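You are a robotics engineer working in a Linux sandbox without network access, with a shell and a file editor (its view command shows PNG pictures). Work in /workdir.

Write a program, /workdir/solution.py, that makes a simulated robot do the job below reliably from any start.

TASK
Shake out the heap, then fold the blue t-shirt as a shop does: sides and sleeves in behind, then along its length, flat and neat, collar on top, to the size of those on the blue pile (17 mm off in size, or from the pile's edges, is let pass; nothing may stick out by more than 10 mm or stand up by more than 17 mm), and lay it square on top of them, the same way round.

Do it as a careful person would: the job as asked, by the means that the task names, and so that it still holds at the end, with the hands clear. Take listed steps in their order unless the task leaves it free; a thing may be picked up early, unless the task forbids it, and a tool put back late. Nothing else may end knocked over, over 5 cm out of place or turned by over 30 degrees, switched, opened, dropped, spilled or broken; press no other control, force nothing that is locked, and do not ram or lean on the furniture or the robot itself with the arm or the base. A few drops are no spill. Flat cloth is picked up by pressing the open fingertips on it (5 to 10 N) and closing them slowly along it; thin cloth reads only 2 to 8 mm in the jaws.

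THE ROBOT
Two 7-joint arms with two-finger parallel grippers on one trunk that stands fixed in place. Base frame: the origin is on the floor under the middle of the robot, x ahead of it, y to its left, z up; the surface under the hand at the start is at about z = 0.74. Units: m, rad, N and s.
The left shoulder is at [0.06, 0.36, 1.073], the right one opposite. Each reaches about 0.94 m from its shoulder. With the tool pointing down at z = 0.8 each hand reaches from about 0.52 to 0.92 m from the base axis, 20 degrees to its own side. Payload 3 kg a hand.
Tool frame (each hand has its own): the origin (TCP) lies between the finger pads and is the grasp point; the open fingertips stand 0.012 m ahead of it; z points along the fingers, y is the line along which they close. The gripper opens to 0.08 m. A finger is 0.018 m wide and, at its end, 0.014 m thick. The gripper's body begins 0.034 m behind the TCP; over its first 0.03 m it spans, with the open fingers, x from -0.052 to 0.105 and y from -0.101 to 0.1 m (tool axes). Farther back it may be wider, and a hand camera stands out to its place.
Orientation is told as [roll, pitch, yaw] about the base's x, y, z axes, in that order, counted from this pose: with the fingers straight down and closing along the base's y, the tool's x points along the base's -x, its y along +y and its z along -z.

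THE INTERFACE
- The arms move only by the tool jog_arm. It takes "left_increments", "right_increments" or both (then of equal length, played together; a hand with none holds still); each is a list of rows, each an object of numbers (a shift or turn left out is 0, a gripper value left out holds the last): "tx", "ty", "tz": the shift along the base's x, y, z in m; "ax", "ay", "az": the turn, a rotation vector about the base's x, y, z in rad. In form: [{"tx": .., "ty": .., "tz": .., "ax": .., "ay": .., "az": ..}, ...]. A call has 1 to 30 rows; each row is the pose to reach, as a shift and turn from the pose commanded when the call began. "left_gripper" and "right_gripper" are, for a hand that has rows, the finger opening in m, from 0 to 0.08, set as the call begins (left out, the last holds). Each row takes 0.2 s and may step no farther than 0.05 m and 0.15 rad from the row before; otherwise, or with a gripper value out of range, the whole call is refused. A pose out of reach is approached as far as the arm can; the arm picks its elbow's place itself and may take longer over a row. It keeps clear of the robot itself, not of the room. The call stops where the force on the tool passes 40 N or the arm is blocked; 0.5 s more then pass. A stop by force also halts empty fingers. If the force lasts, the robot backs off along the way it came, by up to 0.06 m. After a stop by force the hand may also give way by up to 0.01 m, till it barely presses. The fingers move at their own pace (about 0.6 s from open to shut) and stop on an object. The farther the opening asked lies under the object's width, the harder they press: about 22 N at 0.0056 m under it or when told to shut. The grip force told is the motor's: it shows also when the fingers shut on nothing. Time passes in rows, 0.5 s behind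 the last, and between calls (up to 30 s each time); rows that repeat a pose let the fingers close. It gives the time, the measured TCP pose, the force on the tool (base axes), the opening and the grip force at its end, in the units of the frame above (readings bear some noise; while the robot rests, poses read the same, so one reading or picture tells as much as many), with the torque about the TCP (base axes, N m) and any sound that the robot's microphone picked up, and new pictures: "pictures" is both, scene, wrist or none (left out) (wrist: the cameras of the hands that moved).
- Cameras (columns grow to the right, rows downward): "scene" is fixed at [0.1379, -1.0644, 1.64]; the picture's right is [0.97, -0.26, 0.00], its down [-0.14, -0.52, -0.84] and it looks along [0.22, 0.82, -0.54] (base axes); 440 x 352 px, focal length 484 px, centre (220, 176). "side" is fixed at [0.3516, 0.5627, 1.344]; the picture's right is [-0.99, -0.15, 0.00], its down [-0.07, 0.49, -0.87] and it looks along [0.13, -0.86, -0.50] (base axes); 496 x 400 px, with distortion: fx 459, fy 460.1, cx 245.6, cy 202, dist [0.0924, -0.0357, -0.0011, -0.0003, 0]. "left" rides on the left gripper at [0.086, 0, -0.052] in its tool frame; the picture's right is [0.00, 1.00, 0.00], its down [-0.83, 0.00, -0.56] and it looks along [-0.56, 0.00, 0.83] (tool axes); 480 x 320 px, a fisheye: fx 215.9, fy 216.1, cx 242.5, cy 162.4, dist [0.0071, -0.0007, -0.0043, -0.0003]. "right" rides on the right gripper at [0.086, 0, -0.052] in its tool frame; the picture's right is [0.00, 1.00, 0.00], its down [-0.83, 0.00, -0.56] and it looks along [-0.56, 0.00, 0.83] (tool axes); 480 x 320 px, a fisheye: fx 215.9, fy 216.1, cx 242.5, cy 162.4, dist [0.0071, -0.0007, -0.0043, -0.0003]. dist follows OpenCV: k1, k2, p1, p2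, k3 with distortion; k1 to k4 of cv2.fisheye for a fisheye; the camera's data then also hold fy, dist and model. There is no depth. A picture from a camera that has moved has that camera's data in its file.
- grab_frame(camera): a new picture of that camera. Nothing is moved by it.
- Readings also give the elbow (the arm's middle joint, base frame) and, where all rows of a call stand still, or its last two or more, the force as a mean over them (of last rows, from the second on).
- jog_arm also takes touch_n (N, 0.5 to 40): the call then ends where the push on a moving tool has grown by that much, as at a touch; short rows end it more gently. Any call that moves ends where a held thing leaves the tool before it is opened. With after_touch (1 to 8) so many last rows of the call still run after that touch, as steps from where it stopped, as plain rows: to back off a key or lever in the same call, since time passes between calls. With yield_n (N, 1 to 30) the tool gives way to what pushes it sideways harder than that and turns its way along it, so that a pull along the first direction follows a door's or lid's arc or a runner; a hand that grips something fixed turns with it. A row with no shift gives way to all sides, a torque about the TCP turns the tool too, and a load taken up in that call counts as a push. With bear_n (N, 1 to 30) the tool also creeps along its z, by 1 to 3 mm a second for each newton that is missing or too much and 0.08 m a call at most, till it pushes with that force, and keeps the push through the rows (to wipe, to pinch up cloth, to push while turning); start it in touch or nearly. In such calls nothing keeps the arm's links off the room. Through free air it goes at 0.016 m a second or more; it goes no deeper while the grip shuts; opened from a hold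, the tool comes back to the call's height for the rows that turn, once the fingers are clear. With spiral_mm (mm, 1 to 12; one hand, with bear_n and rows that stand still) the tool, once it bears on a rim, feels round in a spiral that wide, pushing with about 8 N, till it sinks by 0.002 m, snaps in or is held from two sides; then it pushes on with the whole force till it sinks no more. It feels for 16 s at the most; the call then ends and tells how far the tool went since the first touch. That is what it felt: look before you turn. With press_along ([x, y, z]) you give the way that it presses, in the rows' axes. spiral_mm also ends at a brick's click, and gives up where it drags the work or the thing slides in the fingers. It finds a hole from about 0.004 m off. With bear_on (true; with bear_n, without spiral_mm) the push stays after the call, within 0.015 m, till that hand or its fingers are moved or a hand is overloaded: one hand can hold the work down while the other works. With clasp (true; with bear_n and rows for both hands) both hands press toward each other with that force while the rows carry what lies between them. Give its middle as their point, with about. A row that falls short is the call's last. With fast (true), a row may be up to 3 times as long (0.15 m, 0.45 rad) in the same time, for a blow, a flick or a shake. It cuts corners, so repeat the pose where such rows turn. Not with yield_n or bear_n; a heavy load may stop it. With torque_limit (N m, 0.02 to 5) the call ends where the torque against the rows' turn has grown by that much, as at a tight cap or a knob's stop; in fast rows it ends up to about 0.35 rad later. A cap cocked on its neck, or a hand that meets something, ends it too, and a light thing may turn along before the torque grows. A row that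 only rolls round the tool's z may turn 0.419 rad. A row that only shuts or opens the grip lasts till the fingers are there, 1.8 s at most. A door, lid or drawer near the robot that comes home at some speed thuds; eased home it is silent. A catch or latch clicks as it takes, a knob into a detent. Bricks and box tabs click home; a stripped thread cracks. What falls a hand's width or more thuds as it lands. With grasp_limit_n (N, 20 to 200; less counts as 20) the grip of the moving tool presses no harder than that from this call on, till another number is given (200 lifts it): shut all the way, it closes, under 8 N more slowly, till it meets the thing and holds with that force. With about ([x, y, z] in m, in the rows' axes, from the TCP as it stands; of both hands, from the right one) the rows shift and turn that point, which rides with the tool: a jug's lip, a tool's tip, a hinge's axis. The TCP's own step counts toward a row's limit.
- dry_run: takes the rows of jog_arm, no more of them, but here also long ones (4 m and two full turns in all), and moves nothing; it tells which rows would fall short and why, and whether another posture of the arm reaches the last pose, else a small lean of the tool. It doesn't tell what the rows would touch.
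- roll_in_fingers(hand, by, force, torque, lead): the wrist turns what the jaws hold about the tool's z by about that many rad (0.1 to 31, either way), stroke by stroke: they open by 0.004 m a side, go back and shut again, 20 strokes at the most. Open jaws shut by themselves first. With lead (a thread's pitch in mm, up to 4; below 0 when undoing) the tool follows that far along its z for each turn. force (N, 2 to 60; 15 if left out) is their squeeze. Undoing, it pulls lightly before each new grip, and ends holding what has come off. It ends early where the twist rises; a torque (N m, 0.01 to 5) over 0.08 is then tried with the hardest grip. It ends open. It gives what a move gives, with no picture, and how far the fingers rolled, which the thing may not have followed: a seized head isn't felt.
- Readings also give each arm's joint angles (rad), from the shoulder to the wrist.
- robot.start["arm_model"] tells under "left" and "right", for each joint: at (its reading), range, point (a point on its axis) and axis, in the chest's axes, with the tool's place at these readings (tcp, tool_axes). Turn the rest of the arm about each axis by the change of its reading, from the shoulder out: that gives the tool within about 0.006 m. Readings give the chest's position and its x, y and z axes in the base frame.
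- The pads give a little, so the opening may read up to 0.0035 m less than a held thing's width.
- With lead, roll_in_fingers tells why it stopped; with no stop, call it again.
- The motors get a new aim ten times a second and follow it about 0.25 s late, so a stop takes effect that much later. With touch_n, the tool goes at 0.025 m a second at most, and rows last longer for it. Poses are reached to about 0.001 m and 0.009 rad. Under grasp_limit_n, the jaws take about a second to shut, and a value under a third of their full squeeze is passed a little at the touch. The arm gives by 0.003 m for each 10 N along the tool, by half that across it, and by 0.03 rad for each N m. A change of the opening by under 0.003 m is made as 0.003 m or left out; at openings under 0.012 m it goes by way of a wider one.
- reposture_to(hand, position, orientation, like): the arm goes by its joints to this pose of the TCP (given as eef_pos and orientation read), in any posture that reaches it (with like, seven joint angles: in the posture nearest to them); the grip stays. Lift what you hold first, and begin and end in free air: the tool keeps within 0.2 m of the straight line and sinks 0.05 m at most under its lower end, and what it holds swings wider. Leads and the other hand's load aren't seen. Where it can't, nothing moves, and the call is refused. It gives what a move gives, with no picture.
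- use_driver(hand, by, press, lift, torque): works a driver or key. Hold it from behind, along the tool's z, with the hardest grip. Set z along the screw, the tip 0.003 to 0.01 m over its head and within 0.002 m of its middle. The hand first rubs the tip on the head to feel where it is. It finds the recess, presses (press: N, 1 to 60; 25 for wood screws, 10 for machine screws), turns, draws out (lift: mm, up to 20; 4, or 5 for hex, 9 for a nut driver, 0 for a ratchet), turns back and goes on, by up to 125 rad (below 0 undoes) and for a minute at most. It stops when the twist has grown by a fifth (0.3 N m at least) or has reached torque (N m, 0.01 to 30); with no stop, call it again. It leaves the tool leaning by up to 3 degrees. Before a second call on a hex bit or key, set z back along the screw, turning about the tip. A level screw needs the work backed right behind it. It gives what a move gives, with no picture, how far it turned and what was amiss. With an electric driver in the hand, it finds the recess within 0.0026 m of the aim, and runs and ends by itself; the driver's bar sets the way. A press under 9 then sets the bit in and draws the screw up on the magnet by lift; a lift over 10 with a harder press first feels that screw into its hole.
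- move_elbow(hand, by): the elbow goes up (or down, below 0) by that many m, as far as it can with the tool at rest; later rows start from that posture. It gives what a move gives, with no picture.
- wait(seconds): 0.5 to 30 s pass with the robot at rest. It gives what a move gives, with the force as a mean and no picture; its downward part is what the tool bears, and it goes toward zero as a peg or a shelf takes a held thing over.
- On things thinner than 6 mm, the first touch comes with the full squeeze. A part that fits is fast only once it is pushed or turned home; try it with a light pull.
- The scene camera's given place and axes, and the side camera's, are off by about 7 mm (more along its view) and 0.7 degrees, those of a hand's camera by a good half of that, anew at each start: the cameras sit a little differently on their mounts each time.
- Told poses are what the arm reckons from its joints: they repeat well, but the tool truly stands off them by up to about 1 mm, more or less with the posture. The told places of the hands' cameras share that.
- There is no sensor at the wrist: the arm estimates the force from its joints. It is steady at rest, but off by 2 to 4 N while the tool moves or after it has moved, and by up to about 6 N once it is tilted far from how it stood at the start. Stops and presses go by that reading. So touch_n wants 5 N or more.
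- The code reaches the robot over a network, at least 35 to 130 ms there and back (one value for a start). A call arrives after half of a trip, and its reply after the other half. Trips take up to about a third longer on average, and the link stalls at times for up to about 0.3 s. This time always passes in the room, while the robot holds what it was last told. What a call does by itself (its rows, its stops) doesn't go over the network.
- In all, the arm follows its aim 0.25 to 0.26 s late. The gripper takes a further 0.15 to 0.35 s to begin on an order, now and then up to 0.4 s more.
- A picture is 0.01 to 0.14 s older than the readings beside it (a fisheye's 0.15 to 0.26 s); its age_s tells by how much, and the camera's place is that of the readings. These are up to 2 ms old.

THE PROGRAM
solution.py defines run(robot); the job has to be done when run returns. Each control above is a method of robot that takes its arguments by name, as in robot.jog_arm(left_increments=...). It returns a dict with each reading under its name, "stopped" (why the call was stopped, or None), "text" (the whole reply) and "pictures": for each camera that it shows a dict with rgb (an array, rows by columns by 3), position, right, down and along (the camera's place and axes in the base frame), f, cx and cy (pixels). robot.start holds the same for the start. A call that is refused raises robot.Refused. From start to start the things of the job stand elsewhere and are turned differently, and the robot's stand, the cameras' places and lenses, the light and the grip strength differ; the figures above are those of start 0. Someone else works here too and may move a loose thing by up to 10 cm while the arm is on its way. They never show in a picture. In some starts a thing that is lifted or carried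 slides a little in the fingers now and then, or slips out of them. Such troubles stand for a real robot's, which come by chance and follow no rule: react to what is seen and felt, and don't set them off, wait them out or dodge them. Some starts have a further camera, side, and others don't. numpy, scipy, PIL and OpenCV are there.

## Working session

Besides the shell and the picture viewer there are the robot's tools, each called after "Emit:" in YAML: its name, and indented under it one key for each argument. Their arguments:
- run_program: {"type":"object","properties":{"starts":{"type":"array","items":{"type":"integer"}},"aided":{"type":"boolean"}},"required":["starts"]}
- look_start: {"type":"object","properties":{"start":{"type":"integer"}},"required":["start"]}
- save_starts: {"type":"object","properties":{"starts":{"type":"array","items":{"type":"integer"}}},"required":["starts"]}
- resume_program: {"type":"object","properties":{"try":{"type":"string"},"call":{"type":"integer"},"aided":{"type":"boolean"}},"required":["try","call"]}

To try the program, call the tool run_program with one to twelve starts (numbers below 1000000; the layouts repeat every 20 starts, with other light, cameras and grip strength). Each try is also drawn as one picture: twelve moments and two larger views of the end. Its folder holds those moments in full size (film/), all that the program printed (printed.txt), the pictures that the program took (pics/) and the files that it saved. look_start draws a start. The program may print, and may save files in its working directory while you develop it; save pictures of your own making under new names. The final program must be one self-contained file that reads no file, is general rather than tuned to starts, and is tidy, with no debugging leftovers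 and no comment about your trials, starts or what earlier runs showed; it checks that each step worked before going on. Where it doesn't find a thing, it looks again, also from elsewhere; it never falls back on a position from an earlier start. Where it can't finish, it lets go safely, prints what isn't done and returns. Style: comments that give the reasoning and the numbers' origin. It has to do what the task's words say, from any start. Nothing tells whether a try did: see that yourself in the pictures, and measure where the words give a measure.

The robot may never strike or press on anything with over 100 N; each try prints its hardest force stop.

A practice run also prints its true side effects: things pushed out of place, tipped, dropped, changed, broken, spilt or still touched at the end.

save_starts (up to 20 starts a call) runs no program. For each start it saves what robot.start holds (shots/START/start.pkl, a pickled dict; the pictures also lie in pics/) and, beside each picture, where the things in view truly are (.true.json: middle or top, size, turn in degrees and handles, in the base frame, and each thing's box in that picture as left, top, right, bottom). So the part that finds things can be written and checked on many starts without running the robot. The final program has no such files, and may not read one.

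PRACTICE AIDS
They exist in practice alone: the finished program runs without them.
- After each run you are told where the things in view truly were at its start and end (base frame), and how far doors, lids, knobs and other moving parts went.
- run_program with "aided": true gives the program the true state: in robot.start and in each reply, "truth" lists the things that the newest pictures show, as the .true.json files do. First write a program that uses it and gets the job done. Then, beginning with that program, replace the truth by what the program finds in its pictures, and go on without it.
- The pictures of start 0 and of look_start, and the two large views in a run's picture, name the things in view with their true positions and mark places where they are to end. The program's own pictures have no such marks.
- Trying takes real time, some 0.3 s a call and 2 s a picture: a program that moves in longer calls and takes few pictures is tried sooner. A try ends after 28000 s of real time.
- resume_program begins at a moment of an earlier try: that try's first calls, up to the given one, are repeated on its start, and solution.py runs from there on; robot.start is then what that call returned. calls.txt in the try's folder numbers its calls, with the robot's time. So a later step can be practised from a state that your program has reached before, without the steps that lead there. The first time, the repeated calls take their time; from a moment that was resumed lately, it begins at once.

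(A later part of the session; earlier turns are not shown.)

```bash
cd /workdir && cat src/b_eyes.py
```

```text
# ------------------------------------------------------------------------------------- pictures
# Pictures of the hand cameras are redrawn as maps: the view from straight above onto a level
# plane. A map's rows run along x and its columns along y.

CELL = 0.002    # about one camera pixel from half a metre up
MAP_ORIGIN = np.array([0.12, -0.72])
MAP_XY = MAP_ORIGIN + CELL * np.stack(np.indices((470, 630)), axis=-1)
CAMERA_ON_HAND = np.array([0.086, 0.0, -0.052])     # from the task, in tool axes
CAMERA_SLANT = np.arctan2(0.56, 0.83)               # it looks toward the fingers by this angle
FINGER_ROW = 0.66                                   # share of the picture's rows above the fingers


def camera_over(xy, z, yaw=0.0, tilt=0.25):
    """The hand pose that puts its camera at this place, looking down and ahead by tilt."""
    pose = pose_at(xy, z, yaw, (tilt - CAMERA_SLANT) * heading(yaw))
    pose[:3] -= attitude(pose) @ CAMERA_ON_HAND
    return pose


def project(picture, points, error):
    """Pixels of base-frame points; error is the mount's shift and turn, in the camera's axes."""
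    axes = np.array([picture["right"], picture["down"], picture["along"]])
    local = ((points - picture["position"]) @ axes.T - error[:3]) @ Rotation.from_rotvec(error[3:]).as_matrix()
    radius = np.hypot(local[..., 0], local[..., 1]) + 1e-12
    angle = np.arctan2(radius, local[..., 2])
    scale = angle * np.polyval([*picture["dist"][::-1], 1], angle ** 2) / radius
    return local[..., :2] * scale[..., None] * [picture["f"], picture["fy"]] + [picture["cx"], picture["cy"]]


def disc(diameter):
    size = 2 * int(round(diameter / CELL / 2)) + 1
    return cv2.getStructuringElement(cv2.MORPH_ELLIPSE, (size, size))


def morph(mask, operation, diameter):
    return cv2.morphologyEx(mask.astype(np.uint8), operation, disc(diameter)) > 0


def grown(mask, margin):
    return clearance(mask) <= margin


def clearance(mask):
    """For each cell, the distance to the nearest cell of the mask."""
    return CELL * cv2.distanceTransform((~mask).astype(np.uint8), cv2.DIST_L2, cv2.DIST_MASK_PRECISE)


def distance_outside(mask):
    """For each cell, the distance to the mask's edge; below 0 inside."""
    distance = clearance(mask) - clearance(~mask)
    return distance - np.sign(distance) * CELL / 2


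def area(mask):
    return mask.sum() * CELL ** 2


def blobs(mask, least_area):
    """The connected parts of a mask that cover least_area (m^2) or more, largest first."""
    _, labels, stats, _ = cv2.connectedComponentsWithStats(mask.astype(np.uint8))
    areas = stats[1:, cv2.CC_STAT_AREA] * CELL ** 2
    return [labels == index + 1 for index in np.argsort(-areas) if areas[index] >= least_area]


def outline(mask):
    """Base-frame points round the largest part of a mask, counter-clockwise from above."""
    contours, _ = cv2.findContours(mask.astype(np.uint8), cv2.RETR_EXTERNAL, cv2.CHAIN_APPROX_NONE)
    return MAP_ORIGIN + CELL * max(contours, key=cv2.contourArea)[:, 0, ::-1]


def polygon_mask(corners):
    cells = np.round((np.asarray(corners) - MAP_ORIGIN)[:, ::-1] / CELL * 16).astype(np.int32)
    return cv2.fillPoly(np.zeros(MAP_XY.shape[:2], np.uint8), [cells], 1, shift=4) > 0


def hull_mask(points):
    return polygon_mask(cv2.convexHull(np.asarray(points, np.float32))[:, 0])


def sample(layer, points):
    cells = np.round((np.asarray(points) - MAP_ORIGIN) / CELL).astype(int)
    cells = np.clip(cells, 0, np.array(layer.shape[:2]) - 1)
    return layer[cells[..., 0], cells[..., 1]]


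class View:
    """One picture as a map at height z, sorted into blue cloth, its white print and bare wood."""

    def __init__(self, picture, error, z):
        self.eye, self.z = np.asarray(picture["position"]), z
        pixels = project(picture, np.dstack([MAP_XY, np.full(MAP_XY.shape[:2], z)]), error).astype(np.float32)
        height, width = picture["rgb"].shape[:2]
        off_centre = np.linalg.norm(pixels - [picture["cx"], picture["cy"]], axis=-1)
        # The fisheye's image circle is as wide as the picture, and dark at its rim.
        self.seen = (pixels[..., 1] > 1) & (pixels[..., 1] < FINGER_ROW * height) & (off_centre < 0.46 * width)
        colour = cv2.remap(picture["rgb"].astype(np.float32), pixels, None, cv2.INTER_LINEAR)
        self.colour = cv2.GaussianBlur(colour, (0, 0), 0.6) + 1
        red, green, blue = np.moveaxis(self.colour, -1, 0)

        # These ratios do not depend on the light's strength. Blueness is about 0.5 on the cloth,
        # -0.4 on wood and near 0 on anything white or grey; the share of green tells wood from
        # red or yellow things, and the cloth from teal ones.
        blueness = (blue - red) / (blue + red)
        hue = (green - blue) / np.maximum(red - blue, 1)
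        warm = self.seen & (blueness < -0.15)
        wood_blueness, wood_hue = (np.median(blueness[warm]), np.median(hue[warm])) if warm.any() else (-0.4, 0.55)
        self.wood = self.seen & (np.abs(blueness / wood_blueness - 1.1) < 0.5) & (np.abs(hue - wood_hue) < 0.22)
        bluish = self.seen & (blue > 1.15 * green)
        core = morph(bluish & (blueness > 0.22), cv2.MORPH_OPEN, 0.006)
        core |= bluish & (blueness > 0.12) & grown(core, 0.04)     # seen aslant, the cloth has a pale sheen
        # Where blue is nearly level with red, a blurred edge is half cloth and half wood.
        blue_cloth = self.seen & grown(core, 0.004) & (blueness > -0.05)

        # The print is what is neither blue nor wood within the cloth's hull, an emblem's radius
        # deep at most; it lies on the outline where a fold crosses it.
        inner, self.cloth = np.zeros_like(core), np.zeros_like(core)
        for blob in blobs(blue_cloth, 0.002):      # anything smaller is some other blue thing
            inner |= hull_mask(outline(blob)) & grown(blob, 0.05)
            self.cloth |= blob
        inner &= self.seen & ~grown(morph(self.wood, cv2.MORPH_OPEN, 0.008), 0.003)
        self.cloth |= inner
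        # The print reflects about four times as much red as the cloth; its edge lies halfway.
        self.white = inner & (red > 2.5 * np.median(red[core])) if core.any() else inner

    def shadow_of(self, corners, top):
        """The cells that a block with this footprint, from the table up to top, covers in the map."""
        scales = [(self.eye[2] - self.z) / (self.eye[2] - z) for z in (TABLE, top)]
        return hull_mask(np.vstack([self.eye[:2] + (corners - self.eye[:2]) * scale for scale in scales]))

    def raised(self, mask, height):
        """Where the cells of a mask lie if what they show stands this much higher than the map."""
        scale = 1 - height / (self.eye[2] - self.z)
        row, column = (1 - scale) * (self.eye[:2] - MAP_ORIGIN) / CELL
        shrink = np.array([[scale, 0, column], [0, scale, row]])
        return cv2.warpAffine(mask.astype(np.uint8), shrink, mask.shape[::-1], flags=cv2.INTER_NEAREST) > 0

    def emblem_near(self, place, within):
        """The middle of the whole, round emblem that lies nearest to place, or None."""
        found = []
        for blob in blobs(morph(self.white, cv2.MORPH_OPEN, 0.04), 0.004):    # the opening drops the lettering
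            rim = outline(blob)
            middle = MAP_XY[polygon_mask(rim)].mean(axis=0)
            radii = np.linalg.norm(rim - middle, axis=1)
            if radii.std() < 0.07 * radii.mean() and self.seen[grown(blob, 0.006)].all():
                found.append((np.linalg.norm(middle - place), tuple(middle)))
        return np.array(min(found)[1]) if found and min(found)[0] < within else None


class Frame:
    """A place and a direction on the table: v runs along a shirt toward its collar, u to v's left."""

    def __init__(self, origin, along):
        self.origin, self.along = np.asarray(origin, float), unit(along)
        self.across = leftward(self.along)

    def at(self, u, v):
        return self.origin + np.multiply.outer(u, self.across) + np.multiply.outer(v, self.along)

    def local(self, points):
        offset = np.asarray(points) - self.origin
        return offset @ self.across, offset @ self.along


class Pile(Frame):
    """The top shirt of the pile, measured in a view from above; the origin is its middle."""

    def __init__(self, view, emblem):
        offset = MAP_XY - emblem
        distance = np.linalg.norm(offset, axis=-1)
        blob = next(part for part in blobs(view.cloth & (distance < 0.19), 0) if sample(part, emblem))
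        rim = outline(blob)
        gap = np.minimum(clearance(blob ^ morph(blob, cv2.MORPH_ERODE, 0.004)), 0.006)

        # A folded shirt is its own mirror image, and the cap on the gaps discounts a heap that touches it.
        def lopsidedness(frame):
            u, v = frame.local(rim)
            return sample(gap, frame.at(-u, v)).mean()
        axis = min((Frame(emblem + shift * leftward(heading(angle)), heading(angle))
                    for angle in np.radians(np.arange(0, 180, 0.5)) for shift in (-0.002, 0, 0.002)),
                   key=lopsidedness)
        # The lettering lies under the emblem, on the side away from the collar.
        lettering = view.white & blob & (distance > 0.055) & (distance < 0.09)
        if lettering.any() and offset[lettering].mean(axis=0) @ axis.along > 0:
            axis = Frame(axis.origin, -axis.along)

        u, v = axis.local(rim)
        flank = (np.abs(v - 0.03) < 0.07) & (np.abs(u) < 0.11)
        middle = np.abs(u) < 0.065
        if not ((flank & (u > 0)).any() and (flank & (u < 0)).any()):
            raise Setback("the pile's sides are hidden")
        left, right = np.median(u[flank & (u > 0)]), np.median(u[flank & (u < 0)])
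        fold, collar = np.median(v[middle & (v < 0)]), v[middle].max()
        super().__init__(axis.at((left + right) / 2, (fold + collar) / 2), axis.along)
        self.width, self.length, self.top, self.emblem = left - right, collar - fold, view.z, emblem

    def corners(self, margin=0.0):
        return self.at((self.width / 2 + margin) * np.array([1, -1, -1, 1]),
                       (self.length / 2 + margin) * np.array([1, 1, -1, -1]))


def shirt_in(views, pile):
    """The mask of the largest piece of cloth beside the pile, or None."""
    cloth = np.any([view.cloth & ~view.shadow_of(pile.corners(0.016), pile.top) for view in views], axis=0)
    # Raised cloth looks wider than it is; where any view shows wood, there is none.
    cloth &= ~np.any([grown(view.wood, 0.003) & ~view.cloth for view in views], axis=0)
    parts = blobs(morph(cloth, cv2.MORPH_OPEN, 0.004), 0.002)
    return polygon_mask(outline(parts[0])) if parts else None


class Table:
    """What lies where on the table, from several views at the table's height."""

    TALL = 0.085    # every other thing is taken to be this tall, as a basket or a small bottle is

    def __init__(self, views, pile, earlier=None):
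        hidden = [view.shadow_of(pile.corners(0.016), pile.top) for view in views]
        self.shirt = shirt_in(views, pile)
        self.white = np.any([view.white & ~shadow for view, shadow in zip(views, hidden)], axis=0)
        self.whole = self.shirt is not None and np.any([view.seen for view in views], axis=0)[grown(self.shirt, 0.01)].all()

        if earlier is None:
            top = blobs(morph(np.any([view.wood for view in views], axis=0), cv2.MORPH_OPEN, 0.012), 0)[0]
            depth = top.sum(axis=0)
            free_run = top[:, depth > 0.9 * depth.max()]
            self.edge = MAP_ORIGIN[0] + CELL * np.median(free_run.argmax(axis=0))
            self.wall = MAP_ORIGIN[0] + CELL * (len(top) - 1 - np.median(free_run[::-1].argmax(axis=0)))
        else:
            self.edge, self.wall = earlier.edge, earlier.wall
        beyond = (MAP_XY[..., 0] < self.edge + 0.01) | (MAP_XY[..., 0] > self.wall - 0.02)

        # Nothing stands on a line of sight that ends on bare table or cloth; what such lines leave,
        # level by level, are the things. A glint on the wood shows in one view only, and drops out.
        # Each camera reports the things on its own side, where they hide least.
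        aside = [np.abs(MAP_XY[..., 1] - view.eye[1]) for view in views]
        own = [view.seen & ~beyond & (distance < np.min(aside, axis=0) + 0.02) for view, distance in zip(views, aside)]
        bare = [view.seen & morph(view.wood | grown(view.cloth, 0.006) | shadow, cv2.MORPH_CLOSE, 0.008)
                for view, shadow in zip(views, hidden)]
        taken = (earlier.things if earlier else True) & ~beyond
        self.things = np.zeros_like(beyond)
        for level in np.arange(0, self.TALL, 0.01):
            seen, free = (np.any([view.raised(mask, level) for view, mask in zip(views, masks)], axis=0)
                          for masks in (own, bare))
            # Out of view, a level is like the one under it and a little wider, as a basket flares.
            taken = morph((seen | grown(taken, CELL)) & ~free, cv2.MORPH_OPEN, 0.006)
            self.things |= taken

        things, on_pile = grown(morph(self.things, cv2.MORPH_CLOSE, 0.04), 0.006), polygon_mask(pile.corners(0.012))
        self.height = np.select([MAP_XY[..., 0] > self.wall - 0.015, things, on_pile],
                                [1.0, self.TALL, pile.top - TABLE + 0.004], 0.0)
        self.hand_room = distance_outside(self.height >= self.TALL)
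        self.cloth_room = distance_outside((self.height > 0) | beyond)

    def has_room_for(self, pose, opening):
        """Whether a hand in this pose stays off the things, the pile and the wall."""
        axes = attitude(pose)
        underside = pose[:3] + HAND_UNDERSIDE @ axes.T
        fingers = pose[:2] + np.outer([-1, 0, 1], axes[:2, 1]) * (opening / 2 + 0.014)
        return bool(np.all(underside[:, 2] - TABLE >= np.maximum(sample(self.height, underside[:, :2]), 0.012))
                    and np.all(pose[2] - TABLE >= sample(self.height, fingers)))

    def best_place(self, places, shape):
        """The frame among places that leaves most room round a shape.

        Each row of shape is (u, v, room): a point of the cloth, and the room that a hand needs
        there to pinch it later (0 if none has to).
        """
        u, v, room = np.transpose(shape)

        def margin(place):
            points = place.at(u, v)
            spare = np.minimum(sample(self.cloth_room, points), sample(self.hand_room, points) - room)
            return np.sort(np.minimum(spare, 0.04))[:4] @ [1, 0.3, 0.1, 0.1]
        return max(places, key=margin)
```

```bash
cd /workdir && cat src/c_shape.py
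```

```text
# ----------------------------------------------------------------------------- the shirt's shape
# One half of the flat shirt's outline as (u, v) from the middle of its hem, measured in pictures:
# hem corner, armpit, the two ends of the cuff, shoulder, collar tip and neck.
HALF_SHIRT = np.array([(0.157, 0.0), (0.16, 0.255), (0.205, 0.255), (0.24, 0.335),
                       (0.135, 0.385), (0.052, 0.43), (0.0, 0.42)])
SHIRT = np.vstack([HALF_SHIRT, HALF_SHIRT[-2::-1] * [-1, 1]])
HEM_CORNER, ARMPIT, CUFF_LOW, CUFF_TIP, SHOULDER_TOP, COLLAR_TIP, NECK = HALF_SHIRT
STATIONS = np.arange(0.05, 0.39, 0.02)      # the v at which the folded sides are measured
COLLAR_HALF = STATIONS > 0.2                # those of the half that ends on top


def just_inside(mask, tip, radius=0.028):
    """Where to pinch a tip of the cloth: about 12 mm in from both edges of a square corner."""
    return MAP_XY[mask & (np.linalg.norm(MAP_XY - tip, axis=-1) < radius)].mean(axis=0)


def farthest(points, direction):
    return points[np.argmax(points @ direction)]


def find_hem(shirt):
    """The hem's frame, if the shirt lies open: it is the one straight edge of its width with a
    square corner at each end."""
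    if area(shirt) < 0.097:     # open, the shirt covers 0.1 to 0.14 m^2, doubled 0.06 to 0.09
        return None
    rim = outline(shirt)
    tips = cv2.approxPolyDP(cv2.convexHull(rim.astype(np.float32)), 0.003, True)[:, 0]
    best, best_score = None, 0
    for left, right in itertools.permutations(tips, 2):
        half = np.linalg.norm(left - right) / 2
        if not 0.8 < half / HEM_CORNER[0] < 1.08:
            continue
        hem = Frame((left + right) / 2, leftward(right - left))
        across, along = np.linspace(-1, 1, 15), np.linspace(0.025, 0.12, 6)
        inside = sample(shirt, hem.at(*np.meshgrid(across * (half - 0.022), along))).mean(axis=0).min()
        beside = sample(shirt, hem.at(*np.meshgrid([-half - 0.035, half + 0.035], along))).mean()
        below = sample(shirt, hem.at(across * half, np.full(15, -0.02))).mean()
        score = inside - beside - below
        if score > 0.8 and score + half > best_score:
            best, best_score = hem, score + half
    if best is None:
        return None
    left, right = (hem_corner(shirt, best, side) for side in (1, -1))
    return Frame((left + right) / 2, leftward(right - left))


def hem_corner(shirt, frame, side):
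    return farthest(outline(shirt), side * frame.across - frame.along)


def cuff_tip(shirt, frame, side):
    rim = outline(shirt)
    return rim[np.argmax(rim @ (side * frame.across + 0.3 * frame.along) + (frame.local(rim)[1] > 0.25))]


def shows_front(shirt, white, hem):
    """Whether an open shirt lies face up, as far as can be told.

    Laid down by the cuffs, it has its collar part turned over. Face up, that may hide all of the
    print; face down, it brings a sliver of the emblem into view along its fold.
    """
    end = np.percentile(hem.local(MAP_XY[shirt])[1], 99.5)
    v = hem.local(MAP_XY[white & morph(shirt, cv2.MORPH_ERODE, 0.008)])[1]
    return np.sum(v < end - 0.04) * CELL ** 2 > 0.0003 or (end < 0.35 and np.sum(v >= end - 0.04) * CELL ** 2 < 0.0001)


def thick_part(shirt):
    """The shirt without its thin tips, which may stand up and are then seen out of place."""
    return blobs(morph(shirt, cv2.MORPH_OPEN, 0.016), 0)[0]


def rim_tips(shirt):
    """(hand, tip) all round a heap; first those that stick out most, where fewest layers lie."""
    shirt = thick_part(shirt)
    centre, rim = MAP_XY[shirt].mean(axis=0), outline(shirt)
    tips = [farthest(rim, heading(angle)) for angle in np.radians(np.arange(0, 360, 20))]
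    tips.sort(key=lambda tip: area(shirt & (np.linalg.norm(MAP_XY - tip, axis=-1) < 0.05)))
    return [("left" if tip[1] > centre[1] else "right", tip) for tip in tips]


def sided_tips(shirt, hem, face_up, tip_of):
    """The hem corner or the cuff of an open shirt that is each hand's to take.

    Each side goes to the hand that will have it when the shirt lies ready to be folded: face down,
    with its collar toward the robot.
    """
    return {hand: tip_of(thick_part(shirt), hem, SIDE[hand] if face_up else -SIDE[hand]) for hand in HANDS}


def loose_pairs(shirt, laid):
    """Pairs of tips to hang a shirt by that was laid down doubled, heading this way; the best first.

    The corner that lies farthest off the fold is a cuff, and the end of the fold that is farther
    from it is the other cuff. The nearer end, a hem corner, opens the shirt too, but sideways.
    """
    tips = cv2.approxPolyDP(cv2.convexHull(outline(thick_part(shirt)).astype(np.float32)), 0.003, True)[:, 0]
    ends = [farthest(tips, laid + side * leftward(laid)) for side in (1, -1)]
    depth = np.abs((tips - ends[0]) @ leftward(unit(ends[1] - ends[0])))
    # The share of cloth round a tip is 1/4 at a true corner and nears 1/2 along an edge.
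    bluntness = np.array([shirt[np.linalg.norm(MAP_XY - tip, axis=-1) < 0.05].mean() for tip in tips])
    loose = tips[np.argmax(np.where(depth > 0.5 * depth.max(), depth - 0.6 * bluntness, -1))]
    ends.sort(key=lambda end: -np.linalg.norm(end - loose))
    return [dict(zip(HANDS, pair)) for end in ends if np.linalg.norm(end - loose) > 0.2
            for pair in ((end, loose), (loose, end))]


def along_edges(corners):
    """Points 10 mm apart along a line of (u, v) corners."""
    return np.vstack([np.linspace(start, end, int(np.linalg.norm(end - start) / 0.01), endpoint=False)
                      for start, end in zip(corners, corners[1:])])


def firm_edges(folds):
    """The edges that lie in a known place even if sleeves or hem curl: collar, shoulders and sides.

    folds has an entry for each side (1 or -1) that is being folded in: None, or once it is done its
    flank at the STATIONS.
    """
    points = []
    for side in (1, -1):
        top = along_edges(np.array([NECK, COLLAR_TIP, SHOULDER_TOP]))
        points.append(top[top[:, 0] < (0.072 if side in folds else 1)] * [side, 1])    # short of the fold
        if side not in folds:
            points.append(along_edges(np.array([HEM_CORNER + [0, 0.045], ARMPIT - [0, 0.02]])) * [side, 1])
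        elif folds[side] is not None:
            points.append(np.c_[side * folds[side], STATIONS])
    return np.vstack(points)


def settle(shirt, frame, edges):
    """Shifts and turns a frame till these (u, v) points lie on the outline; also gives how far each is inside."""
    depth = -distance_outside(shirt)

    def moved(change):
        return Frame(frame.origin + change[:2], heading(bearing(frame.along) + change[2]))

    def misfit(change):
        return map_coordinates(depth, ((moved(change).at(*edges.T) - MAP_ORIGIN) / CELL).T, order=1, mode="nearest")
    # The light pull toward the given frame settles what the edges leave open.
    fit = least_squares(lambda change: np.r_[misfit(change - 1), 0.1 * (change - 1)], np.ones(3),
                        loss="soft_l1", f_scale=0.003, diff_step=1e-3)
    return moved(fit.x - 1), misfit(fit.x - 1)


def flank(shirt, frame, side, stations):
    """How far out to one side the shirt reaches at each of these v."""
    u, v = frame.local(outline(shirt))
    return np.array([np.max(side * u[np.abs(v - station) < 0.01], initial=0) for station in stations])


def strip_axis(shirt, frame):
    """The frame on the middle line of a shirt with both sides folded in, and its two flanks at the stations."""
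    offsets = (flank(shirt, frame, 1, STATIONS) - flank(shirt, frame, -1, STATIONS)) / 2
    slope, offset = np.polyfit(STATIONS, offsets, 1)
    axis = Frame(frame.at(offset, 0), frame.along + slope * frame.across)
    return axis, np.array([flank(shirt, axis, side, STATIONS) for side in (1, -1)])
```

```bash
cd /workdir && sed -n 1,380p src/d_job.py
```

```text
# -------------------------------------------------------------------------------------- the job

CLEAR = TABLE + 0.19    # hands pass over the heap (0.13 m) and all other things at this height
FINGERTIP = 0.012       # the fingertips stand this far ahead of the TCP, from the task
DIAGONAL = 0.455        # a cuff and the other cuff, or the far hem corner, held this far apart are not yet taut
NARROW = -0.24          # the splay that keeps the wrists apart when the fingers are 0.15 m from each other
PATIENCE = 1300         # s, time for three tries; after that a poor fold is finished rather than undone


class Job:
    def __init__(self, robot):
        self.arms = Arms(robot)
        self.error = {hand: np.zeros(6) for hand in HANDS}     # of the cameras' mounts
        self.pile = self.table = None
        self.middle = 0.05      # y of the middle of the free stretch of table, till it has been seen
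        self.twist = {}         # of each hand that shares the shirt, against the line between them
        self.missed = []        # places on the heap's rim where the jaws came up empty
        self.laid = None        # the way that the hands went when they last laid the shirt down
        self.covered = False    # whether the shirt may be lying on the pile
        self.faults = []        # what was let pass, for want of time to begin anew

    def require(self, fine, fault):
        if fine:
            return
        if self.arms.state["time"] < PATIENCE:
            raise Setback(fault)
        self.faults.append(fault)

    # -------------------------------------------------------------------------------- looking

    def picture(self, hand):
        return self.arms.call("grab_frame", camera=hand)["pictures"][hand]

    def rise(self, hands=HANDS):
        low = [hand for hand in hands if self.arms.pose(hand)[2] < CLEAR - 0.02]
        if not low:
            return
        try:
            self.arms.dash(self.arms.level(low, CLEAR))
        except Setback:     # one arm is in the other's way, and each has room toward its own side
            self.arms.move({hand: self.arms.level([hand], CLEAR)[hand] + [0, 0.1 * SIDE[hand], 0, 0, 0, 0] for hand in low})

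    @staticmethod
    def parked(hand):
        return pose_at((0.45, 0.42 * SIDE[hand]), 1.08)

    def go(self, goals, opening=0.08):
        """Takes empty hands to poses well over the table, by way of their own sides if they get in each other's way."""
        self.rise(goals)
        try:
            self.arms.dash(goals, opening=opening, rest=1)
        except Setback:
            for hand in goals:
                try:
                    self.arms.dash({hand: np.r_[self.parked(hand)[:3], self.arms.pose(hand)[3:]]})
                except Setback:
                    pass    # the other hand may have to leave first
            for hand in goals:
                self.arms.straighten_elbow(hand, always=True)
            self.arms.dash({hand: self.parked(hand) for hand in goals}, goals, opening=opening, rest=1)

    def find_pile(self):
        """Looks for the emblem on top of the pile, from one place after another."""
        top = self.pile.top if self.pile else TABLE + 0.04      # two folded shirts, till it is measured
        places = [self.pile.emblem + [0.05, 0]] if self.pile else []
        for place in places + [(0.5, -0.33), (0.55, -0.5), (0.5, -0.1), (0.62, -0.3)]:
            self.go({"right": camera_over(place, 1.22), "left": self.parked("left")})
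            picture = self.picture("right")
            emblem = View(picture, self.error["right"], top).emblem_near(place, 0.25)
            if emblem is not None:
                return np.r_[emblem, top], picture
        raise GiveUp("the blue pile was not found")

    def calibrate(self):
        """Finds how the hand cameras truly sit, from the pile's emblem as seen from several sides.

        Their given places are some 4 mm and 0.4 degrees off, which is a third of all that the fold
        may miss by. The error turns with the hand while the emblem stays, so both can be solved for.
        """
        for _ in range(3):
            emblem, picture = self.find_pile()
            pictures = [("right", picture)]
            # Offset from the emblem, height, yaw and tilt: near and far, and from opposite sides.
            for hand, offset, z, yaw, tilt in (
                    ("right", (0.03, 0.0), 1.0, 0.0, 0.2), ("right", (0.15, -0.06), 1.1, 1.5, 0.3),
                    ("right", (0.1, -0.02), 1.0, 2.9, 0.6), ("right", (0.1, -0.02), 1.25, 2.9, 0.35),
                    ("left", (0.0, 0.28), 1.05, 0.0, 0.25), ("left", (0.0, 0.27), 1.03, -1.57, 0.9),
                    ("left", (0.05, 0.25), 1.1, -3.0, 0.4)):
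                aside = pose_at((0.45, min(emblem[1] - 0.12, -0.42)), 1.08) if hand == "left" else self.parked("left")
                if pictures[-1][0] != hand:
                    self.go({OTHER[hand]: aside})
                try:
                    self.go({hand: camera_over(emblem[:2] + offset, z, yaw, tilt)})
                except Setback:
                    pass    # a picture from where the hand got to serves as well
                pictures.append((hand, self.picture(hand)))

            sights = []
            for hand, picture in pictures:
                seen_at = View(picture, np.zeros(6), emblem[2]).emblem_near(emblem[:2], 0.15)
                if seen_at is not None:
                    sights.append((HANDS.index(hand), picture, project(picture, np.r_[seen_at, emblem[2]], np.zeros(6))))

            def misfit(unknowns):
                errors = unknowns[3:].reshape(2, 6)
                pixels = [project(picture, unknowns[:3], errors[index]) - pixel for index, picture, pixel in sights]
                # Each is weighed by its spread: 0.4 px, and 2.5 mm and 0.0045 rad about each axis.
                return np.r_[np.ravel(pixels) / 0.4, np.ravel(errors / np.repeat([0.0025, 0.0045], 3))]
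            fit = least_squares(misfit, np.r_[emblem, np.zeros(12)], x_scale=0.003)
            # A worse fit than 2 px means that the pile was moved meanwhile.
            if len(sights) >= 6 and np.abs(fit.fun[:-12]).max() < 5:
                self.error = dict(zip(HANDS, fit.x[3:].reshape(2, 6)))
                return fit.x[:3]
        raise GiveUp("the hand cameras could not be checked against the pile")

    def measure_pile(self, emblem):
        """From close above, where the top shirt hides the flanks of those beneath."""
        for _ in range(3):
            self.go({"right": camera_over(emblem[:2] + [0.03, 0], 1.08, tilt=0.2), "left": self.parked("left")})
            view = View(self.picture("right"), self.error["right"], emblem[2])
            seen_at = view.emblem_near(emblem[:2], 0.15)
            if seen_at is not None and np.linalg.norm(seen_at - emblem[:2]) < 0.02:
                self.pile = Pile(view, seen_at)
                return
            emblem = self.find_pile()[0] if seen_at is None else np.r_[seen_at, emblem[2]]
        raise Setback("the pile could not be measured")

    @property
    def width(self):
        """Of the folded shirt: midway between the top shirt's and that of the whole pile, which is 0.012 m more."""
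        return self.pile.width + 0.005

    @property
    def strip_width(self):
        """With only its sides folded in; their rounded edges then flatten and spread by 0.007 m."""
        return self.width - 0.007

    @property
    def length(self):
        """Of the folded shirt; the whole pile is 0.016 m longer than its top shirt shows."""
        return self.pile.length + 0.008

    def look(self, apart=0.3):
        """Maps the table anew with both cameras, and from more places if the shirt is not all in view.

        The cameras stand just beyond the open shirt's cuffs, so nothing there hides bare table from them.
        """
        x = min(self.table.edge + 0.24, 0.53) if self.table else 0.5
        views = []
        for tilt, spread in ((0.28, apart), (0.6, 0.22), (0.1, 0.36)):
            self.go({hand: camera_over((x, self.middle + spread * SIDE[hand]), 1.22, tilt=tilt) for hand in HANDS})
            for hand in HANDS:
                self.arms.straighten_elbow(hand)
            pictures = {hand: self.picture(hand) for hand in HANDS}
            views += [View(pictures[hand], self.error[hand], TABLE + 0.003) for hand in HANDS]
            if len(views) == 2 and not self.covered:
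                emblem = View(pictures["right"], self.error["right"], self.pile.top).emblem_near(self.pile.emblem, 0.13)
                if emblem is not None and np.linalg.norm(emblem - self.pile.emblem) > 0.005:
                    self.measure_pile(np.r_[emblem, self.pile.top])
                if self.table is None:
                    continue    # the first map has to reach the wall
            self.table = Table(views, self.pile, self.table)
            if self.table.whole:
                break
        if self.table.shirt is None and not self.covered:
            raise Setback("the shirt was not found")

    def site(self):
        """The hem's frame for folding: collar at the table's front edge, where both hands reach all of the shirt."""
        room = [0.095, 0, 0, 0.025, 0, 0, 0]    # a hand needs its half width at the hem; a cuff can be pushed in
        corners = np.c_[SHIRT, room + room[-2::-1]]
        between = (SHIRT + np.roll(SHIRT, 1, axis=0)) / 2
        x = self.table.edge + 0.035 + COLLAR_TIP[1]
        places = [Frame((x, y), (-1, 0)) for y in sorted(np.arange(-0.2, 0.2, 0.005), key=abs)]
        return self.table.best_place(places, np.vstack([corners, np.pad(between, ((0, 0), (0, 1)))]))

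    # -------------------------------------------------------------------------------- handling

    def pinch_pose(self, hand, xy, yaw, opening, beside=None):
        """A pose with both fingertips on the table at xy, as near to this yaw and to upright as room and reach allow."""
        # The line of closing matters more than the camera's side.
        choices = [(abs(np.sin(turn)) + 0.2 * abs(turn) + abs(pitch), turn, pitch)
                   for turn in np.radians(np.arange(-180, 180, 15)) for pitch in np.arange(-0.48, 0.5, 0.08)]
        for _, turn, pitch in sorted(choices):
            turned = unwound(hand, xy, yaw + turn)
            pose = pose_at(xy, TABLE + FINGERTIP, turned, pitch * heading(turned))
            if wrist_limited(hand, xy, turned) != turned or not NEAREST < wrist_distance(hand, pose) < FARTHEST:
                continue
            if self.table.has_room_for(pose, opening) and (beside is None or hands_gap(pose, beside) > 0.05):
                return pose
        raise Setback(f"no room for the {hand} hand at the cloth")

    def approach(self, poses, opening):
        """Brings hands over these poses, and an idle one out of their way."""
        goals = {hand: np.r_[pose[:2], CLEAR, pose[3:]] for hand, pose in poses.items()}
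        goals.update({hand: self.parked(hand) for hand in HANDS if hand not in poses and not self.arms.holds(hand)})
        self.go(goals, opening)

    def bear_down(self, poses, thickness, force=7):
        """Presses the fingertips on cloth of this thickness; 7 N is midway in the task's 5 to 10."""
        self.arms.move({hand: pose + [0, 0, thickness + 0.007, 0, 0, 0] for hand, pose in poses.items()})
        self.arms.follow({hand: [self.arms.pose(hand)] * 4 for hand in poses}, bear_n=force)

    def pat(self, spots, opening, thickness):
        """Presses cloth down to this thickness at one set of poses after another; pressed, it stays flat."""
        self.approach(spots[0], opening)
        # Each height comes twice, so that the arm gets there and does not drag the cloth on a cut corner.
        self.arms.move(*({hand: pose + [0, 0, thickness + lift, 0, 0, 0] for hand, pose in poses.items()}
                         for poses in spots for lift in (0.04, 0.04, 0, 0, 0.04, 0.04)), step=0.047)

    def pinch(self, poses, opening, thickness=0.0):
        """Picks up flat cloth by closing the pressed fingertips along it."""
        arms = self.arms
        self.approach(poses, opening)
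        self.bear_down(poses, thickness)
        try:
            arms.stay(poses, opening=0, bear_n=7, grasp_limit_n=60)
        except Setback:     # a fingertip has caught on the bare table; the hand has eased off since
            arms.stay(poses, opening=0, grasp_limit_n=60)
        self.check_hold(poses)

    def check_hold(self, hands):
        for hand in hands:
            if not self.arms.holds(hand):
                raise Setback(f"the {hand} hand has no cloth in it")

    def pair_poses(self, left, right):
        """Poses for two corners with the cameras turned outward, so that the shirt will hang square between the jaws."""
        if arms_gap({"left": left, "right": right}) < 0.11:     # the robot keeps its arms about 0.09 m apart
            raise Setback("the arms would have to cross")
        course = bearing(left - right) - QUARTER
        pose = self.pinch_pose("left", left, course - QUARTER, 0.035)
        return {"left": pose, "right": self.pinch_pose("right", right, course + QUARTER, 0.035, beside=pose)}

    def pinch_pair(self, pairs):
        """Takes the first of these pairs of tips, one for each hand, that can be got at; False if there is none."""
        shirt = thick_part(self.table.shirt)
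        # A tip that lies against something can still be taken farther in.
        for pair, radii in itertools.product(pairs, ((0.028, 0.028), (0.028, 0.05), (0.05, 0.028), (0.07, 0.07))):
            try:
                poses = self.pair_poses(*(just_inside(shirt, pair[hand], radius) for hand, radius in zip(HANDS, radii)))
            except Setback:
                continue
            self.pinch(poses, 0.035)
            self.note_twist()
            return True
        return False

    def shared_hold(self):
        """Where both hands are, as [x, y, z, course, span]; the left hand is on the left of the course."""
        left, right = (self.arms.pose(hand)[:3] for hand in HANDS)
        return np.r_[(left + right) / 2, wrap(bearing(left - right) - QUARTER), np.linalg.norm((left - right)[:2])]

    def note_twist(self):
        course = self.shared_hold()[3]
        self.twist = {hand: self.arms.pose(hand)[3] - course for hand in HANDS}

    def hold_poses(self, hold, splay=0.0):
        """Both hands' poses for a shared hold; splay points their fingers away from each other, or below 0 together."""
        poses = {}
        for hand in HANDS:
            outward = SIDE[hand] * leftward(heading(hold[3]))
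            xy = hold[:2] + hold[4] / 2 * outward
            poses[hand] = pose_at(xy, hold[2], wrist_limited(hand, xy, hold[3] + self.twist[hand]), splay * outward)
        return poses

    def carry(self, *holds, splay=0.0, **options):
        """Moves both hands through shared holds, in legs short enough to keep the span while they turn."""
        waypoints, last = [], self.shared_hold()
        for hold in map(np.asarray, holds):
            legs = int(np.ceil(abs(hold[3] - last[3]) / 0.25 + 1e-9))
            waypoints += [self.hold_poses(last + (hold - last) * (leg + 1) / legs, splay) for leg in range(legs)]
            last = hold
        self.arms.move(*waypoints, **options)
        self.check_hold(HANDS)

    def shake(self, hands):
        up, down = self.arms.shifted(hands, (0, 0, 0)), self.arms.shifted(hands, (0, 0, -0.08))
        self.arms.follow({hand: [down[hand], up[hand]] * 3 + [up[hand]] for hand in hands}, fast=True)
        self.check_hold(hands)

    def stretch(self, most):
        """Draws the hands apart to this span, or till the cloth between them is just straight; gives the span."""
        self.carry(np.r_[self.shared_hold()[:4], most], step=0.01, touch_n=6)
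        if self.arms.state["stopped"]:      # at 6 N the knit and the arms have given 0.026 m
            self.carry(self.shared_hold() - [0, 0, 0, 0, 0.026])
        return self.shared_hold()[4]

    def release(self, hands, onward=(0, 0), lift=0.008):
        """Opens the jaws and strokes the pinched bit flat in the direction onward, then lifts off."""
        self.arms.stay(hands, opening=0.03)
        stroke = [(0.25, lift), (0.6, lift), (1, lift)] if np.any(onward) else []
        self.arms.move(*(self.arms.shifted(hands, np.r_[np.multiply(onward, share), up])
                         for share, up in stroke + [(1, 0.012), (1, 0.03), (1, 0.07)]))

    def let_go(self):
        """Puts down whatever is held, on the free part of the table, and opens the hands."""
        holding = [hand for hand in HANDS if self.arms.holds(hand) and self.arms.pose(hand)[2] > TABLE + 0.06]
        try:
            if holding:
                idle = {hand: self.parked(hand) for hand in HANDS if hand not in holding}
                if idle:
                    self.go(idle)
                here = np.mean([self.arms.pose(hand)[:3] for hand in holding], axis=0)
                shift = np.r_[self.table.edge + 0.22, self.middle, max(here[2], TABLE + 0.4)] - here
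                self.arms.move(self.arms.shifted(holding, shift * [0, 0, 1]), self.arms.shifted(holding, shift))
                self.arms.move(self.arms.level(holding, TABLE + 0.1))
        except Setback:
            pass    # then it is let go where it is
        self.arms.stay(HANDS, opening=0.04)
        self.rise()

    # --------------------------------------------------------------------------- shaking out

    def pinch_tip(self, choices):
        """Takes the first of these (hand, tip of the shirt) that there is room for; gives that hand."""
        shirt = thick_part(self.table.shirt)
        centre = MAP_XY[shirt].mean(axis=0)
        for hand, tip in sorted(choices, key=lambda choice: sum(np.linalg.norm(choice[1] - place) < 0.04
                                                                for place in self.missed)):
            try:
                pose = self.pinch_pose(hand, just_inside(shirt, tip), bearing(centre - tip), 0.045)
            except Setback:
                continue
            self.missed.append(tip)
            self.pinch({hand: pose}, 0.045)
            self.missed.pop()
            return hand
        raise Setback("no edge of the shirt can be reached")

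    def pinch_off_pile(self):
        """Takes a shirt that lies wholly on the pile by its middle; gives the hand that has it."""
        place = self.pile.origin
        self.pinch({"right": pose_at(place, self.pile.top + FINGERTIP, unwound("right", place, 0))}, 0.045, 0.02)
        self.arms.move(self.arms.level(["right"], TABLE + 0.5))     # straight up, so as not to drag the pile
        return "right"

    def trail(self, hand):
        """Shakes the shirt from one hand and draws it down along the table like a rope, lowest point first."""
        x, side = self.table.edge + 0.2, SIDE[hand]
        start, end = (x, self.middle - 0.17 * side), (x, self.middle + 0.24 * side)
        self.go({OTHER[hand]: pose_at((0.4, -0.52 * side), 1.1)})
        here = self.arms.pose(hand)
        # No point of the shirt is farther than 0.52 m from another.
        self.arms.move({hand: pose_at(here, max(here[2], TABLE + 0.3), here[3])},
                       {hand: pose_at(start, TABLE + 0.55, -side * QUARTER)}, step=0.045, turn=0.14)
        self.shake([hand])
        self.arms.move({hand: pose_at(end, TABLE + 0.13, -side * QUARTER, (0, -0.25 * side))}, step=0.045)
        self.check_hold([hand])

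    def pinch_far_end(self, hand):
        """Takes the end of the trailed shirt that is farthest from the other hand: a hem corner or a cuff."""
        holder = self.arms.pose(OTHER[hand])
        for x in (holder[0] + 0.04, holder[0] + 0.12):
            self.go({hand: camera_over((x, self.middle + 0.18 * SIDE[hand]), 1.15)})
            shirt = shirt_in([View(self.picture(hand), self.error[hand], TABLE + 0.005)], self.pile)
            if shirt is not None:
                rim = outline(shirt)
                rim = rim[SIDE[hand] * (rim[:, 1] - holder[1]) > 0.12]
                if len(rim):
                    tip = rim[np.argmax(np.linalg.norm(rim - holder[:2], axis=1))]
                    pose = self.pinch_pose(hand, just_inside(shirt, tip), bearing(holder[:2] - tip), 0.045, holder)
                    return self.pinch({hand: pose}, 0.045)
        raise Setback("the end of the trailed shirt was not found")

    def hang(self, span):
        """Lifts the shirt in both hands and shakes it, so high that it would swing over all things if one lost it."""
        hold = self.shared_hold()
        low = np.r_[hold[:2], max(hold[2], TABLE + 0.1), hold[3], min(hold[4], span)]
        half = np.r_[(hold[:2] + [self.table.edge + 0.14, self.middle]) / 2, TABLE + 0.27, hold[3] / 3, low[4]]
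        self.carry(low, half, np.r_[self.table.edge + 0.12, self.middle, TABLE + 0.6, 0, low[4]], step=0.045)
        self.shake(HANDS)

    def lay(self, end, span, length):
        """Draws the hanging shirt down along a 45 degree slope, so that this length of it lies flat behind the hands.

        The hands finish at the frame end, heading along it. The last 0.04 m are level, which pulls
        out any slack. Low as they then are, the hands may have to splay to keep their cameras over
        other things; past 0.3 rad the wrists would meet.
```

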